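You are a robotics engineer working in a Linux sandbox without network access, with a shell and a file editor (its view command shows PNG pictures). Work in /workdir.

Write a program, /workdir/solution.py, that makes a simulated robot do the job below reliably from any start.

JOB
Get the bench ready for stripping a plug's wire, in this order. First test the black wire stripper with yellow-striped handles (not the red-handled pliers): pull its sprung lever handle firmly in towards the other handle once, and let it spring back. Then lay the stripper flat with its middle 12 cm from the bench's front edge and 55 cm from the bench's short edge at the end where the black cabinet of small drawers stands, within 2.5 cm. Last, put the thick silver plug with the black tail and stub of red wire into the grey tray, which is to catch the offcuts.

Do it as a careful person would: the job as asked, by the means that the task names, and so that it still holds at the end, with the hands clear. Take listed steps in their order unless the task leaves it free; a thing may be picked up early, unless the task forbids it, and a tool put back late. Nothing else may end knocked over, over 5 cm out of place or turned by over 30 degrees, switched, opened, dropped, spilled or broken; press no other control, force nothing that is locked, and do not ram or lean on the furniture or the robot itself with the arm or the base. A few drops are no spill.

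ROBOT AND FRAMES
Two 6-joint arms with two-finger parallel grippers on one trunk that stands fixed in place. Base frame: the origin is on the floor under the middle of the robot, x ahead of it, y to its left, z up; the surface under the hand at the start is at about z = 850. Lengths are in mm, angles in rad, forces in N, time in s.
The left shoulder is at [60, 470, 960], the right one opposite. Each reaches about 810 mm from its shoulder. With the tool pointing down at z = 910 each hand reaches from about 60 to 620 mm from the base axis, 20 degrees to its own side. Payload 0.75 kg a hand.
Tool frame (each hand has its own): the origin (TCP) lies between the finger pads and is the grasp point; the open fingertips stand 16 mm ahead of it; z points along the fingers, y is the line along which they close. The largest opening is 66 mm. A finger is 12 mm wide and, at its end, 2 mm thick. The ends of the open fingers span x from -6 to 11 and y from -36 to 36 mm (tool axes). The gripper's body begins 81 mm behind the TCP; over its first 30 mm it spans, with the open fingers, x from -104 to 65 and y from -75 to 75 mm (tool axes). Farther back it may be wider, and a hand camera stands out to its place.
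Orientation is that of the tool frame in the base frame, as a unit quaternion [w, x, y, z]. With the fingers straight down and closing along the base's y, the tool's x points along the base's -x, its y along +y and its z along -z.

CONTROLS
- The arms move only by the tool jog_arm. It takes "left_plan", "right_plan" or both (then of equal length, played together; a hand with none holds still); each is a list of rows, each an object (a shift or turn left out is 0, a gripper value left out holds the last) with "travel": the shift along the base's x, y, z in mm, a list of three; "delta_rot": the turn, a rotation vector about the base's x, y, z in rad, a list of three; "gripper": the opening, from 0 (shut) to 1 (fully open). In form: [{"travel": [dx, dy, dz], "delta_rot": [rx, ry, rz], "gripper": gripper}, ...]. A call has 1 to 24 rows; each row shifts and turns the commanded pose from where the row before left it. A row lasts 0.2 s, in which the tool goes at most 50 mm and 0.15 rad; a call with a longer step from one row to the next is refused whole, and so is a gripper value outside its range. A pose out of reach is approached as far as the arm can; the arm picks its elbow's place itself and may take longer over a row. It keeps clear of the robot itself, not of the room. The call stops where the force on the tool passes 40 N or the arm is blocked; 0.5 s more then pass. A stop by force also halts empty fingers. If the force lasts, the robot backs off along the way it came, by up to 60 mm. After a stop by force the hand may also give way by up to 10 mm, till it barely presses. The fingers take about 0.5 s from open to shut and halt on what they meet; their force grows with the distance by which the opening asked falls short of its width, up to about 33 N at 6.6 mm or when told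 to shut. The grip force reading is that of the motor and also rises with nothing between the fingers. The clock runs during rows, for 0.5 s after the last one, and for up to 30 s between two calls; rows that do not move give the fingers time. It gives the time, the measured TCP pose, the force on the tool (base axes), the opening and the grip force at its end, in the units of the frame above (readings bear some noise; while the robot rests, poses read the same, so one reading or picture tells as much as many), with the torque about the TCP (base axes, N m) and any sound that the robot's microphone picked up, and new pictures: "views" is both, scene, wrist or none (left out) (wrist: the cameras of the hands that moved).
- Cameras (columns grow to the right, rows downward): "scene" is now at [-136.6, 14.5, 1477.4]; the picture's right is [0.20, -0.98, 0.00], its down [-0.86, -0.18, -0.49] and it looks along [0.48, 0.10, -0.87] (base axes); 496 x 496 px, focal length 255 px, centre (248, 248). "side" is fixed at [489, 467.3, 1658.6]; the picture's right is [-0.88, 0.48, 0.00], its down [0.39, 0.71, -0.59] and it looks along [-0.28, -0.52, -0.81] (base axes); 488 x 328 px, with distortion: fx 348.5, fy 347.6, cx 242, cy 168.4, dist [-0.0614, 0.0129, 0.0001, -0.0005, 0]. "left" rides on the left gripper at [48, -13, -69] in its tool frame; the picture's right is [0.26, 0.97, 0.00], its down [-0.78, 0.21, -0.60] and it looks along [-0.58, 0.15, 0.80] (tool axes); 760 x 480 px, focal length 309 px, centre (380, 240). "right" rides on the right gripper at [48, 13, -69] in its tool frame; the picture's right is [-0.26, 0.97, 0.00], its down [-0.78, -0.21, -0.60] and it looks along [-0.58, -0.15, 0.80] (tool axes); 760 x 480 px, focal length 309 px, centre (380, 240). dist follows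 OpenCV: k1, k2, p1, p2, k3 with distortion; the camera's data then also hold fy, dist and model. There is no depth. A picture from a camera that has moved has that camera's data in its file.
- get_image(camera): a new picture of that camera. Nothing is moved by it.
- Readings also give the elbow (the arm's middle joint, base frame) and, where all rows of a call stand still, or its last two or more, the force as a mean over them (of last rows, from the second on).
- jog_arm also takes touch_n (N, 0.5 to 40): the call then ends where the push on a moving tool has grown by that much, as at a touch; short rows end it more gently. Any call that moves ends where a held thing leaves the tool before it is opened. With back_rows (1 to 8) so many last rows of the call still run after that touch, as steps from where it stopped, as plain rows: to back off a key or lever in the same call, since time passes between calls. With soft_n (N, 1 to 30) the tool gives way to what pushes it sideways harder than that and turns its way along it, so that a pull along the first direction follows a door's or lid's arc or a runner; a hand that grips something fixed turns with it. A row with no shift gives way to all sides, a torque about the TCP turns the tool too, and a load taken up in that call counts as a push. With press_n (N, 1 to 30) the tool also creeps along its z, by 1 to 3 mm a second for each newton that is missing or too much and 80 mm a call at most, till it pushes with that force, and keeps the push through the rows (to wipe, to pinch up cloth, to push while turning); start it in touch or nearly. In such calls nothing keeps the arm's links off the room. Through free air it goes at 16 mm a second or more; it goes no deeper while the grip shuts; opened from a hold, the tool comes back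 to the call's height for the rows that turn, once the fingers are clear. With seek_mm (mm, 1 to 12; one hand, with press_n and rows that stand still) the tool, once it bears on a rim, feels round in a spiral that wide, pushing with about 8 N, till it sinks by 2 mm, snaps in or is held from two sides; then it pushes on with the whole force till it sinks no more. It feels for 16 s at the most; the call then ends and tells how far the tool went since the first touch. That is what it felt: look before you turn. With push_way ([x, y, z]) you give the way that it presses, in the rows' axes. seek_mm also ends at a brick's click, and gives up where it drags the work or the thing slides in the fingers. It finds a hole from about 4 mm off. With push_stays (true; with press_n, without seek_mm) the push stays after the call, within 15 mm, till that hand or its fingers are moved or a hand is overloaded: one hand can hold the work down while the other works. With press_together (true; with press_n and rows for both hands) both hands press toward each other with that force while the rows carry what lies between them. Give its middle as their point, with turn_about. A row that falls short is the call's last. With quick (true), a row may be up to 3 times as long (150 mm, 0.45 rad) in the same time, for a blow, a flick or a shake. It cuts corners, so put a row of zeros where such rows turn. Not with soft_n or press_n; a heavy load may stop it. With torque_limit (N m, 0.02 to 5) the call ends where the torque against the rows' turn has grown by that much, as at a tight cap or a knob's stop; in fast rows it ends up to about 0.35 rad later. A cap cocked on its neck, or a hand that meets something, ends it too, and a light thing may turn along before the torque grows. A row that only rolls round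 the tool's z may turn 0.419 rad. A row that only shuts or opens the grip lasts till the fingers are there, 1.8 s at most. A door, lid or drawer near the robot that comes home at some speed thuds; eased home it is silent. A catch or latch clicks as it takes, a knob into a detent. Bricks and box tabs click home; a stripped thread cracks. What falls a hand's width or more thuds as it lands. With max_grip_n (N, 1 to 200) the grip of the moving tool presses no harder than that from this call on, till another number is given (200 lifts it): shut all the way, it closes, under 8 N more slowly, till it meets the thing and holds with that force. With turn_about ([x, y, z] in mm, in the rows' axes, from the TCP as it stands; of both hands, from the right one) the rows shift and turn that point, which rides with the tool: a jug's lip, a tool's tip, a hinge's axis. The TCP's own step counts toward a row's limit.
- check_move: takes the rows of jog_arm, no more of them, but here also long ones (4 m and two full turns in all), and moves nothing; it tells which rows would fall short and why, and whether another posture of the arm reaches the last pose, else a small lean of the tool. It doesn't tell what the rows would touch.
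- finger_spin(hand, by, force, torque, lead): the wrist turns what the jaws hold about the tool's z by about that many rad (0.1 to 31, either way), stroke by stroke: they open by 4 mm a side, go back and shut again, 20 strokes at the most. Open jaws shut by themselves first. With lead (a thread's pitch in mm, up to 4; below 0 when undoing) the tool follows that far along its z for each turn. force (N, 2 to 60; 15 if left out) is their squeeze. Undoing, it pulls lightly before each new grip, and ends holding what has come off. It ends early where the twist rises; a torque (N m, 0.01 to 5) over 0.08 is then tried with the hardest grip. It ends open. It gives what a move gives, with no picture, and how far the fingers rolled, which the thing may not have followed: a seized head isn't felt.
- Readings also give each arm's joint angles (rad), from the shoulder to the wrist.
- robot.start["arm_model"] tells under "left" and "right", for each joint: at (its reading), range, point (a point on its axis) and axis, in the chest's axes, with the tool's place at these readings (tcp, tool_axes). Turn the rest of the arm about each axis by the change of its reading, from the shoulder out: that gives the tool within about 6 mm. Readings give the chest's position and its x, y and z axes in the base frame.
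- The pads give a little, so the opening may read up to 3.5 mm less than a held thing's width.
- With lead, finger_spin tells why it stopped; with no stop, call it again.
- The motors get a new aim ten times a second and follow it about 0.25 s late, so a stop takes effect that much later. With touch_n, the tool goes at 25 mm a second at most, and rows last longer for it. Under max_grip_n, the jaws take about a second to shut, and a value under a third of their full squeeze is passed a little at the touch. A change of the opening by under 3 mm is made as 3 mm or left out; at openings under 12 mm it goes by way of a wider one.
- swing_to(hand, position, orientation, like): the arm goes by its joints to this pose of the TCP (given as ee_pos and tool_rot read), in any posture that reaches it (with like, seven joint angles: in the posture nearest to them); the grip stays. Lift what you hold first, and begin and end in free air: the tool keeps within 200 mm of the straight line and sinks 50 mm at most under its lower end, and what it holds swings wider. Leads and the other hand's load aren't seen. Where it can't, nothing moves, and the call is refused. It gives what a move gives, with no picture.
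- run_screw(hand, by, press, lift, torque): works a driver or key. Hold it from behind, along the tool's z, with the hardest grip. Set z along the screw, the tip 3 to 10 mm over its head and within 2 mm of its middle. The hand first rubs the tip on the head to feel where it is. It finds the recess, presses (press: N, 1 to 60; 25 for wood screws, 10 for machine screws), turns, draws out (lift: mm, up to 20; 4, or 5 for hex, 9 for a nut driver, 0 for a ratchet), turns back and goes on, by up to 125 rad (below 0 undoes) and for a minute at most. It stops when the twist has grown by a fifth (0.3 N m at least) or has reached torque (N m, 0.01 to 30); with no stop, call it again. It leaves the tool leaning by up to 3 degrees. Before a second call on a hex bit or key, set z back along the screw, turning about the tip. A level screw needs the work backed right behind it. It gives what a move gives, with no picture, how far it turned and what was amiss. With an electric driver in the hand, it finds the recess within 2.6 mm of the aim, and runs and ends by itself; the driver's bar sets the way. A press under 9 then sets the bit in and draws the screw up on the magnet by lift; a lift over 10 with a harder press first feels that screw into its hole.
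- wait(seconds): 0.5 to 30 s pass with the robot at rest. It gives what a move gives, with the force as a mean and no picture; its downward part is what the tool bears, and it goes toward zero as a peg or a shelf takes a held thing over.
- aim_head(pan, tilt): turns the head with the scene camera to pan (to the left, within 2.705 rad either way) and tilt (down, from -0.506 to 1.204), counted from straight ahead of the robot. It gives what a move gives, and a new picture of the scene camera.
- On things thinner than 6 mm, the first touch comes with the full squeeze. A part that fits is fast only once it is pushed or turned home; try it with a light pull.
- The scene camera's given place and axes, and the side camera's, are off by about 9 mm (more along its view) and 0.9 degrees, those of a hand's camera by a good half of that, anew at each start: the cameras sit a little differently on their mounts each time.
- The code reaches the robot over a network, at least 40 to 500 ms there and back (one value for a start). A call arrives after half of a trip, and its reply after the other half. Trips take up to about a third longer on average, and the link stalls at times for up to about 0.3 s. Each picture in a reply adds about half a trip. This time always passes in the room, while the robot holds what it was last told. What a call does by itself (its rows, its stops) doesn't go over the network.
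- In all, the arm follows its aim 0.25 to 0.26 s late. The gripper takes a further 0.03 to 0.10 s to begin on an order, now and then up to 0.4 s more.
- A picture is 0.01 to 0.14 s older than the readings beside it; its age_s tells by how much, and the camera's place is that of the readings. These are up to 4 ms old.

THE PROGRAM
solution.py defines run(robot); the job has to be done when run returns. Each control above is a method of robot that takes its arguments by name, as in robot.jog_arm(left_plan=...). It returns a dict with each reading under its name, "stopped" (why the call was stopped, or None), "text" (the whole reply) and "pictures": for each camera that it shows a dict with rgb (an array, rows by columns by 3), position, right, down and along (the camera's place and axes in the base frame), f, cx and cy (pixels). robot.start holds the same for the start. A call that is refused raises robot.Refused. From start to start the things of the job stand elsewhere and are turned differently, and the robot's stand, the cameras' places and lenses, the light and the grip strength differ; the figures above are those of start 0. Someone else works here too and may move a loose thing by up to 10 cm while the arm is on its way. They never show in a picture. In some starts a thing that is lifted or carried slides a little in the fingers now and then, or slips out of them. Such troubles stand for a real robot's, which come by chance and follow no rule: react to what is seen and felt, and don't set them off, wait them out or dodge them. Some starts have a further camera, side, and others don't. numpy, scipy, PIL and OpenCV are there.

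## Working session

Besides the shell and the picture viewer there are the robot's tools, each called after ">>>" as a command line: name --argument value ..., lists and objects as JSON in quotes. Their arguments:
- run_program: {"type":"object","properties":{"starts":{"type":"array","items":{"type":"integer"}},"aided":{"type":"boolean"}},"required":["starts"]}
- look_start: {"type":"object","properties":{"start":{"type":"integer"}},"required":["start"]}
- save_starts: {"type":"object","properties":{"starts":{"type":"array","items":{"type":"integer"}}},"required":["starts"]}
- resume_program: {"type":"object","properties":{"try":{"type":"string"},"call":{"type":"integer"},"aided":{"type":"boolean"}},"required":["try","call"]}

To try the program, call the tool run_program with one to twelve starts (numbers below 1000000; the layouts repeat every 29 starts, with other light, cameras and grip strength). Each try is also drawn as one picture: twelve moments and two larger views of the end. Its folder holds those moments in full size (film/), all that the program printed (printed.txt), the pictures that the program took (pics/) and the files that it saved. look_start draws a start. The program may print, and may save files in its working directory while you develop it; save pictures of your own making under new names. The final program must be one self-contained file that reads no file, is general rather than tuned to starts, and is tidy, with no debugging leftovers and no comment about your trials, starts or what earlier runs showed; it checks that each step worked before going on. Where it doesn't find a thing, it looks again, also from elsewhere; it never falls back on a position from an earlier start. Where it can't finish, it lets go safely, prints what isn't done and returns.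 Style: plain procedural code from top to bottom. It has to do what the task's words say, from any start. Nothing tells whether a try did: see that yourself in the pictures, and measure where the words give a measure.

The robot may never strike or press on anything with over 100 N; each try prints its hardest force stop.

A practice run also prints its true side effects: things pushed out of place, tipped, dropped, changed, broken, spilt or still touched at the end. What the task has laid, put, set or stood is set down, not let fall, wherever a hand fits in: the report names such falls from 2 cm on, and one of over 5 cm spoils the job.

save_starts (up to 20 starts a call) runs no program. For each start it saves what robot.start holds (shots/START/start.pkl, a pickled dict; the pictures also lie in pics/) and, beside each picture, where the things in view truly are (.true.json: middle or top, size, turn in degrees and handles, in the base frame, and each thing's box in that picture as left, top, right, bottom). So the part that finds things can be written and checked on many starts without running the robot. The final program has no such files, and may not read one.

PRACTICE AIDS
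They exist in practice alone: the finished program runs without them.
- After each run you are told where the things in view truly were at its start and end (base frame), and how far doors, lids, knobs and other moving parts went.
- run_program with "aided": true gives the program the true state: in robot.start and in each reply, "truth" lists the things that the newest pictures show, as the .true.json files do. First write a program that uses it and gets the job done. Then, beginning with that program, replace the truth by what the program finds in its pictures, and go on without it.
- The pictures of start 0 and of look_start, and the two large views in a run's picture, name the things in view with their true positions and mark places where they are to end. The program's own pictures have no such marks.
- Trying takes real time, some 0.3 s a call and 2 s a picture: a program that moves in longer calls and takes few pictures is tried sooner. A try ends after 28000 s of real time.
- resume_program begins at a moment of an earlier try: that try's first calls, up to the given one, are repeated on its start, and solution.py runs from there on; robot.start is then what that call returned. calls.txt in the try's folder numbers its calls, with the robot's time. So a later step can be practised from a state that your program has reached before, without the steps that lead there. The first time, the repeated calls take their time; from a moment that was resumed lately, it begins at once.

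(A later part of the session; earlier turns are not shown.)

```bash
cd /workdir && sed -n 400,830p solution.py
```

```text
def at_height(pose, z):
    return np.r_[pose[:2], z, pose[3:]]


def move(rig, hand, pose, width=None, pace=40.0):
    """Go straight from where the hand is to a pose; tells whether nothing stopped it."""
    start = hand_pose(rig, hand)
    count = int(max(np.linalg.norm((pose - start)[:3]) / pace, np.abs(pose - start)[3:].sum() / 0.14)) + 1
    path = np.linspace(start, pose, count + 1)
    rows = [{"travel": (b - a)[:3].tolist(),
             "delta_rot": Rotation.from_matrix(turned(b[3:]) @ turned(a[3:]).T).as_rotvec().tolist()}
            for a, b in zip(path, path[1:])]
    if width is not None:
        rows[0]["gripper"] = width / FULL_OPENING
    for first in range(0, count, 24):
        rig["reply"] = rig["robot"].jog_arm(**{hand + "_plan": rows[first:first + 24]})
        debug(rig, hand, pose)  # DEBUG
        if rig["reply"]["stopped"]:
            return False
    return True


def lower(rig, hand, pose):
    """Come down to a pose in short steps that make up for the soft joints; gives how far above it the hand ends.

    A hand that meets something takes back the way that it couldn't follow, so that it doesn't lean on it.
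    """
    start, stalled = hand_pose(rig, hand), 0.0
    for _ in range(14):
        z = hand_pose(rig, hand)[2]
        left = z - pose[2]
        drop = min(left, max(9.0, left - 25))
        aside = (start - pose) * ramp(left - drop, 12, max(start[2] - pose[2], 13))
        if left < 1.2 or not move(rig, hand, at_height(pose + aside, z - drop), pace=12.0):
            break
        sunk = z - hand_pose(rig, hand)[2]
        stalled = stalled + drop if sunk < 0.3 * drop else 0.0
        if rig["reply"][hand + "_force"][2] > TOUCH_FORCE or stalled > (4 if left < 7 else 25):
            now = hand_pose(rig, hand)
            move(rig, hand, at_height(now, now[2] + max(stalled, drop - sunk, 1.5)))
            break
    return hand_pose(rig, hand)[2] - pose[2]


def rise(rig, hand, z):
    """Go straight up until the hand is at least that high."""
    pose = at_height(hand_pose(rig, hand), z)
    for _ in range(4):
        if hand_pose(rig, hand)[2] < z - 3:
            move(rig, hand, pose, pace=25.0)


def set_fingers(rig, hand, width, hold_rows=2):
    """Open or shut the fingers; gives the opening at which they end."""
    rig["reply"] = rig["robot"].jog_arm(**{hand + "_plan": [{"gripper": width / FULL_OPENING}] + [{}] * hold_rows})
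    debug(rig, hand, None)  # DEBUG
    return opening(rig, hand)


def holds(rig, hand, widths):
    return widths[0] < opening(rig, hand) < widths[1]


def look(rig, hand):
    rig["reply"] = rig["robot"].jog_arm(**{hand + "_plan": [{}]}, views="wrist")
    if opening(rig, hand) > FULL_OPENING - 1:
        rig["mount"][hand] = max(rig["mount"][hand], find_mount(rig["reply"], hand))
    rig.setdefault("log", []).append((hand, np.array(rig["mount"][hand][1]), rig["reply"]))  # DEBUG
    print("  look", len(rig["log"]) - 1)  # DEBUG
    return hand_view(rig["reply"], hand, rig["mount"][hand][1])


def look_round(rig, pan, tilt=0.9):
    """A picture from the head camera, with both hands out of its way."""
    park(rig)
    rig["reply"] = rig["robot"].aim_head(pan=pan, tilt=tilt)
    rig.setdefault("log", []).append(("scene", None, rig["reply"]))  # DEBUG
    print("  scene", len(rig["log"]) - 1)  # DEBUG
    return plain_view(rig["reply"]["pictures"]["scene"])


def fly(rig, hand, pose, width=FULL_OPENING):
    """Take the empty hand to a pose, well above the things on the bench."""
    if np.linalg.norm((hand_pose(rig, hand) - pose)[:2]) > 50:
        rise(rig, hand, BENCH_Z + 100)
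    return move(rig, hand, pose, width) or move(rig, hand, pose, width, pace=20.0)


def hover(rig, hand, place, angles, standoff, width=FULL_OPENING):
    """Take a picture with the fingers pointing at a place from standoff away."""
    fly(rig, hand, tips_at(place, angles, standoff), width)
    return look(rig, hand)


def park(rig):
    """Take the empty hands aside."""
    for hand, shoulder in rig["shoulder"].items():
        pose = np.array([shoulder[0] + 250, shoulder[1] * 0.95, BENCH_Z + 220, 0, 0, 0])
        if np.linalg.norm((hand_pose(rig, hand) - pose)[:3]) > 40:
            fly(rig, hand, pose)


def carry(rig, hand, pose, widths):
    """Take what the hand holds to a pose in short legs, which keep it low; tells whether it got there, still held."""
    start = hand_pose(rig, hand)
    legs = int(max(np.linalg.norm((pose - start)[:2]) / 55, abs(pose[3] - start[3]) / 0.6)) + 1
    for leg in np.linspace(start, pose, legs + 1)[1:]:
        if not holds(rig, hand, widths):
            return False
        move(rig, hand, at_height(leg, pose[2]), pace=20.0)
    return holds(rig, hand, widths) and np.linalg.norm((hand_pose(rig, hand) - pose)[:2]) < 25


def set_down(rig, hand, pose):
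    """Lower what the hand holds to a pose, let go of it and draw back; fingers that have lost it only draw back."""
    if opening(rig, hand) > 4:
        lower(rig, hand, pose)
    if opening(rig, hand) > 4:
        set_fingers(rig, hand, min(opening(rig, hand) + 14, FULL_OPENING))
    rise(rig, hand, pose[2] + 50)


def print(*a):  # DEBUG
    open("trace.txt", "a").write(" ".join(map(str, a)) + "\n")  # DEBUG
    if str(a[0]).startswith(("Not", "The")): __import__("builtins").print(*a)  # DEBUG


def debug(rig, hand, pose):  # DEBUG
    r = rig["reply"]; now = hand_pose(rig, hand)  # DEBUG
    wrist = np.linalg.norm(now[:3] + 200 * turned(now[3:])[:, 2] - rig["shoulder"][hand])  # DEBUG
    print(f"{hand[0]} t{r['clock']:.0f}", now[:3].round(1), np.degrees(now[3:]).round(), "err", "" if pose is None else (now - pose)[:3].round(1), f"w{wrist:.0f} F{np.linalg.norm(r[hand + '_force']):.0f} Fz{r[hand + '_force'][2]:.0f} o{r[hand + '_opening']} g{r[hand + '_grasp_force']:.0f}", r["stopped"] or "", [k + str(r[k]) for k in r if "reach" in k or "sound" in k or "heard" in k] or "")  # DEBUG


# ---------------------------------------------------------------- finding

def find_bench(rig):
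    """Where the bench's front edge and its end lie, roughly, from the head camera."""
    for pan, tilt in ((0.15, 0.9), (0.4, 0.95), (0.0, 1.0), (0.6, 0.8)):
        view = look_round(rig, pan, tilt)
        ahead = edge_distance(view, np.array([500.0, 0.0, BENCH_Z]), FRONT, 50, 450, 5)
        if ahead is None:
            continue
        end = edge_distance(view, np.array([700 - ahead, 0.0, BENCH_Z]), END, 350, 900, 7)
        if end is not None:
            rig["front"], rig["end"] = 500 - ahead, end
            return True
    return False


def guesses(rig, shape, last):
    """Where to look for a thing: where it was last seen, where the head camera shows its like, then all over."""
    if last is not None:
        yield last
    shoulder = rig["shoulder"][shape["hand"]]
    for pan, count in ((0.15, 1), (0.0, 1), (-0.3, 3), (0.55, 3)):
        for thing in match(look_round(rig, pan), shape, (rig["front"] + 190, 0), (200, 520), 2.5, count):
            print("  guess", thing["origin"][:2].round(), round(thing["score"], 2))  # DEBUG
            if thing["score"] > shape["least"]["score"] / 2 and np.linalg.norm(thing["origin"] - shoulder) < 790:
                yield thing
    for depth, share in ((90, 0.9), (90, 0.5), (90, 0.1), (250, 0.1), (250, 0.5), (250, 0.9)):
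        yield {"origin": np.array([rig["front"] + depth, share * shoulder[1], BENCH_Z]), "rotation": np.eye(3)}


def close_in(rig, shape, thing):
    """Come down over a thing in stages, following it in the pictures; gives it as last seen, or None."""
    hand, stage = shape["hand"], 0
    for _ in range(len(shape["standoffs"]) + 6):
        standoff = shape["standoffs"][stage]
        place, angles = aim_at(rig, shape, thing, standoff)
        view = hover(rig, hand, place - 0.2 * standoff * turn_z(angles[0])[:, 0], angles, standoff)
        seen = see(view, shape, thing["origin"], 40 if stage else 130)
        if seen is None:
            if stage == 0:
                return None
            stage = 0
            continue
        moved = np.linalg.norm(spot_on(seen, shape["spot"]) - place) > 6 + 0.15 * standoff
        twisted = abs(wrap(heading(seen["rotation"]) - heading(thing["rotation"]), 0, np.pi)) > 0.1 + 0.002 * standoff
        thing = seen
        if not (moved or twisted):
            stage += 1
        if stage == len(shape["standoffs"]):
            return thing
    return None


def find(rig, shape, last=None):
    """Bring a thing's hand close over it; gives the thing as seen from there, or None if it shows nowhere."""
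    for guess in guesses(rig, shape, last):
        thing = close_in(rig, shape, guess)
        if thing is not None:
            return thing
    return None


# ---------------------------------------------------------------- the stripper

def level_of(stripper):
    """How the bench's top is tilted in the readings of the moment, as the stripper lying on it shows."""
    return stripper["rotation"] @ turn_z(-heading(stripper["rotation"]))


def land_on_stripper(rig, shape, stripper):
    """Lower the left fingertips to the bench at a spot on the stripper; tells whether they got there."""
    place, angles = aim_at(rig, shape, stripper)
    yaw, roll, pitch = Rotation.from_matrix(level_of(stripper) @ turned(angles)).as_euler("ZXY")
    clearance = 1.5 + np.abs(np.sin(angles[1:])) @ [opening(rig, "left") / 2, 5]
    return lower(rig, "left", tips_at(place + clearance * UP, [wrap(yaw, angles[0]), roll, pitch])) < 7


def test_stripper(rig):
    """Squeeze the handles together once and see the lever spring back."""
    for _ in range(6):
        stripper = rig["stripper"] = find(rig, STRIPPER, rig["stripper"])
        if stripper is None:
            return False
        squeezed = False
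        if land_on_stripper(rig, STRIPPER, stripper):
            seen = see(look(rig, "left"), STRIPPER, stripper["origin"], 20)
            if seen and np.linalg.norm((spot_on(seen, STRIPPER["spot"]) - spot_on(stripper, STRIPPER["spot"]))[:2]) < 9:
                set_fingers(rig, "left", 0, 6)
                squeezed = holds(rig, "left", SQUEEZED_WIDTH)
                set_fingers(rig, "left", FULL_OPENING, 3)
        rise(rig, "left", BENCH_Z + 70)
        if squeezed:
            # The stripper's outline fits only while its handles stand apart.
            rig["stripper"] = see(look(rig, "left"), STRIPPER, stripper["origin"], 30) or find(rig, STRIPPER, stripper)
            return rig["stripper"] is not None
    return False


def way_to_goal(rig):
    """The shift that the stripper still needs, or None; each edge is measured in one picture with the stripper."""
    middle = spot_on(rig["stripper"], STRIPPER_MIDDLE)
    to_end, to_front = rig["end"] - middle[1], middle[0] - rig["front"]
    gaps = {}
    for direction, rough, offset, yaw, standoff, width in (
            (END, to_end, [-50, to_end / 2, 0], -0.3, 285, 8),
            (FRONT, to_front, [-0.15 * to_front, 30, 0], -np.pi / 2, 200, FULL_OPENING)):
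        angles = lean_for(rig, "left", middle + offset, yaw, standoff=standoff)
        view = hover(rig, "left", middle + offset, angles, standoff, width)
        seen = see(view, STRIPPER, rig["stripper"]["origin"], 70)
        if seen is None:
            return None
        view = view_in_frame(view, spot_on(seen, STRIPPER_MIDDLE), level_of(seen))
        gaps[direction] = edge_distance(view, np.zeros(3), direction, rough - 80, rough + 80, 3)
        if gaps[direction] is None:
            return None
    rig["stripper"] = seen
    return np.array([FROM_FRONT - gaps[FRONT], gaps[END] - FROM_END, 0.0])


def shift_stripper(rig, shift):
    """Carry the stripper by one handle, which doesn't work the lever, and lay it down shifted so far."""
    # The hand takes hold with the lean that it will need at the goal, so that the stripper stays level.
    measured = rig["stripper"]
    laid = {"origin": spot_on(measured, STRIPPER_MIDDLE) + shift,
            "rotation": turn_z(LAYING_YAW - STRIPPER_HANDLE["twist"] + np.pi)}
    place = spot_on(laid, STRIPPER_HANDLE["spot"] - STRIPPER_MIDDLE)
    handle = dict(STRIPPER_HANDLE, pitch=lean_for(rig, "left", place, LAYING_YAW, standoff=30)[2])
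    stripper = rig["stripper"] = find(rig, handle, measured)
    if stripper is None or np.linalg.norm(stripper["origin"] - measured["origin"]) > 35:
        return
    set_fingers(rig, "left", 32, 1)
    if not land_on_stripper(rig, handle, stripper):
        rise(rig, "left", BENCH_Z + 70)
        return
    set_fingers(rig, "left", 0, 3)
    start, middle = hand_pose(rig, "left"), spot_on(stripper, STRIPPER_MIDDLE)
    turn = LAYING_YAW - start[3]
    goal = np.r_[middle + shift + turn_z(turn) @ (start[:3] - middle), LAYING_YAW, start[4:]]
    if holds(rig, "left", HANDLE_WIDTH):
        rise(rig, "left", start[2] + 20)
    if not carry(rig, "left", at_height(goal, start[2] + 22), HANDLE_WIDTH):
        goal = at_height(hand_pose(rig, "left"), start[2])
    set_down(rig, "left", goal)
    rig["stripper"] = taken_along(stripper, start, goal)


def lay_stripper(rig, tolerance=10.0):
    """Measure where the stripper lies, and shift it until that is its place."""
    for attempt in range(12):
        shift = way_to_goal(rig)
        print("shift", shift)  # DEBUG
        if shift is None:
            rig["stripper"] = find(rig, STRIPPER, rig["stripper"])
        elif np.linalg.norm(shift) < max(tolerance, min(10 + attempt, 16)):
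            return True
        else:
            shift_stripper(rig, shift)
        if rig["stripper"] is None:
            return False
    return False


# ---------------------------------------------------------------- the plug

def grip_plug(rig, plug):
    """Shut the right fingers on the plug's barrel; tells whether they hold it."""
    place, angles = aim_at(rig, PLUG, plug)
    room = PLUG_RADIUS - 1.5 - np.abs(np.sin(angles[1:])) @ [PLUG_RADIUS + 2, 5]
    set_fingers(rig, "right", 37, 1)
    if lower(rig, "right", tips_at(place + PLUG_RADIUS * UP, angles, -room / np.prod(np.cos(angles[1:])))) > 9:
        return False
    set_fingers(rig, "right", 0, 3)
    if not holds(rig, "right", PLUG_WIDTH):
        set_fingers(rig, "right", 40)
    return holds(rig, "right", PLUG_WIDTH)


def tray_under_hand(rig, tray, body):
    """The tray as it shows past the plug, whose body is given in the hand's axes; None if it is not in its place."""
    view, pose = look(rig, "right"), hand_pose(rig, "right")
    view["free"] *= 1 - hull_mask(view, project(view, pose[:3] + body @ turned(pose[3:]).T))
    seen = see(view, dict(TRAY, least={"score": 0.17}), tray["origin"], 45)
    return seen if seen and np.linalg.norm(seen["origin"] - tray["origin"]) < 25 else None


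def shift_plug(rig, plug, tray):
    """Carry the gripped plug just over the tray's rim and lay it along the tray; gives it as it was left.

    If the tray has gone, the plug goes back to where it lay.
    """
    start = goal = hand_pose(rig, "right")
    body = spot_on(plug, np.vstack([part for _, part in PLUG["parts"]]) * [1.1, 1.4, 1])
    body, held = ((points - start[:3]) @ turned(start[3:]) for points in (body, plug["origin"] + PLUG_RADIUS * UP))
    angles = np.array([aim_at(rig, TRAY, tray)[1][0], 0, start[5]])
    lookout = tips_at(tray["origin"] - 32 * turn_z(angles[0])[:, 0], angles)
    floor = BENCH_Z + PLUG_RADIUS + 2.5 - (turned(angles) @ held)[2]
    rise(rig, "right", start[2] + 36)
    tray = carry(rig, "right", at_height(lookout, floor + 35), PLUG_WIDTH) and tray_under_hand(rig, tray, body)
    if tray:
        angles[0] = wrap(heading(tray["rotation"]), angles[0], np.pi)
        goal = at_height(np.r_[tray["origin"] - turned(angles) @ held, angles], floor)
    if not carry(rig, "right", at_height(goal, floor + 35), PLUG_WIDTH):
        goal = at_height(hand_pose(rig, "right"), floor)
    set_down(rig, "right", goal)
    return taken_along(plug, start, goal)


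def put_plug(rig):
    """Put the plug into the tray and see that all of it lies within."""
    tray = plug = None
    for _ in range(9):
        tray = find(rig, TRAY, tray)
        if tray is None:
            return False
        inside, wholly = see_in_tray(look(rig, "right"), tray) if plug else (None, False)
        if wholly:
            return True
        plug = inside and close_in(rig, PLUG_ON_GREY, inside) or find(rig, PLUG, plug)
        if plug is None:
            return False
        if grip_plug(rig, plug):
            plug = shift_plug(rig, plug, tray)
    return False


# ---------------------------------------------------------------- the job

def recheck_stripper(rig):
    """See that the stripper still lies at its place now that the plug beside it has been fetched."""
    park(rig)
    return lay_stripper(rig, tolerance=19.0)


def let_go(rig):
    """Set down whatever a hand still holds, and take both hands clear."""
    rig["reply"] = rig["robot"].wait(seconds=0.5)
    for hand, widths in (("left", HANDLE_WIDTH), ("right", PLUG_WIDTH)):
        pose = hand_pose(rig, hand)
        if holds(rig, hand, widths) and rig["reply"][hand + "_grasp_force"] > 10:
            set_down(rig, hand, at_height(pose, BENCH_Z + FINGERTIP[2] + 2))
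        elif pose[2] < BENCH_Z + 40:
            set_fingers(rig, hand, min(opening(rig, hand) + 20, FULL_OPENING))
    park(rig)


def run(robot):
    np.set_printoptions(suppress=True)  # DEBUG
    start, hands = robot.start, ("left", "right")
    rig = {"robot": robot, "reply": start, "stripper": None,
           "mount": {hand: find_mount(start, hand) for hand in hands},
           "shoulder": {hand: np.add(start["chest position"], start["arm_model"][hand]["point"][1]) for hand in hands}}
    steps = [(find_bench, "finding the bench's edges"), (test_stripper, "testing the stripper's lever"),
             (lay_stripper, "laying the stripper at its place"), (put_plug, "putting the plug into the tray"),
             (recheck_stripper, "checking the stripper's place at the end")]
    try:
        while steps and steps[0][0](rig):
            print("Done:", steps.pop(0)[1])
    except robot.Refused as refusal:
        print("The robot refused a call:", refusal)
    finally:  # DEBUG
        import pickle; pickle.dump(rig["log"], open("log.pkl", "wb"))  # DEBUG
    let_go(rig)
    for _, name in steps:
        print("Not done:", name)
```

```bash
cd /workdir && cp solution.py v4.py && cat sm.py && ls runs | tail -20
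```

```text
import sys,glob,re
for d in sorted(glob.glob(f'runs/{sys.argv[1]}*'),key=lambda d:int(d.split('start')[1])):
    t=open(d+'/trace.txt').read().splitlines()
    print('==',d,'OK' if any(l.startswith('Done: checking') for l in t) else [l for l in t if l.startswith(('Not','The'))][:2])
    print('  shifts',[re.sub(r' +',' ',re.sub(r'\.\d*','',l[6:])) for l in t if l.startswith('shift')],'ends',[l for l in t if l.startswith('ends')],'scenes',sum(l.startswith('  scene') for l in t),'looks',sum(l.startswith('  look') for l in t))
    M=[(l,re.search(r'\[\s*(\S+)\s+(\S+)\s+(\S+)\s*\].* w(\d+) F(\d+) Fz(\S+) o(\S+) g(\S+) ?(.*)',l)) for l in t if l.startswith(('r t','l t'))]
    for h in 'lr':
        m=[x for l,x in M if l[0]==h and x]
        held=[float(re.search(r'\[\s*\S+\s+\S+\s+([\d.]+)',l).group(1)) for l,x in M if l[0]==h and x and 5<float(x.group(7))<26 and float(x.group(8))>10]
        print('  ',h,'wmax',max(int(x.group(4)) for x in m),'Fmax',max(int(x.group(5)) for x in m),'held z',(round(max(held)-min(held)),len(held)) if held else None, 'sq',[x.group(7)+'/'+x.group(8) for x in m if 30<float(x.group(7))<60 and float(x.group(8))>10])
    for l,x in M:
        if x and x.group(9).strip() and 'heardclick, thud' not in x.group(9): print('    !',l[:150])
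    F=[float(l.split()[1]) for l in t if l.startswith('  fit')]; print('   fits',sorted(F)[:4])
005_start12
005_start3
005_start8
006_start3
007_start12
007_start14
007_start24
007_start8
008_start11
008_start15
008_start21
008_start24
008_start33
008_start6
009_start11
009_start15
009_start21
009_start24
009_start6
009_start9
```

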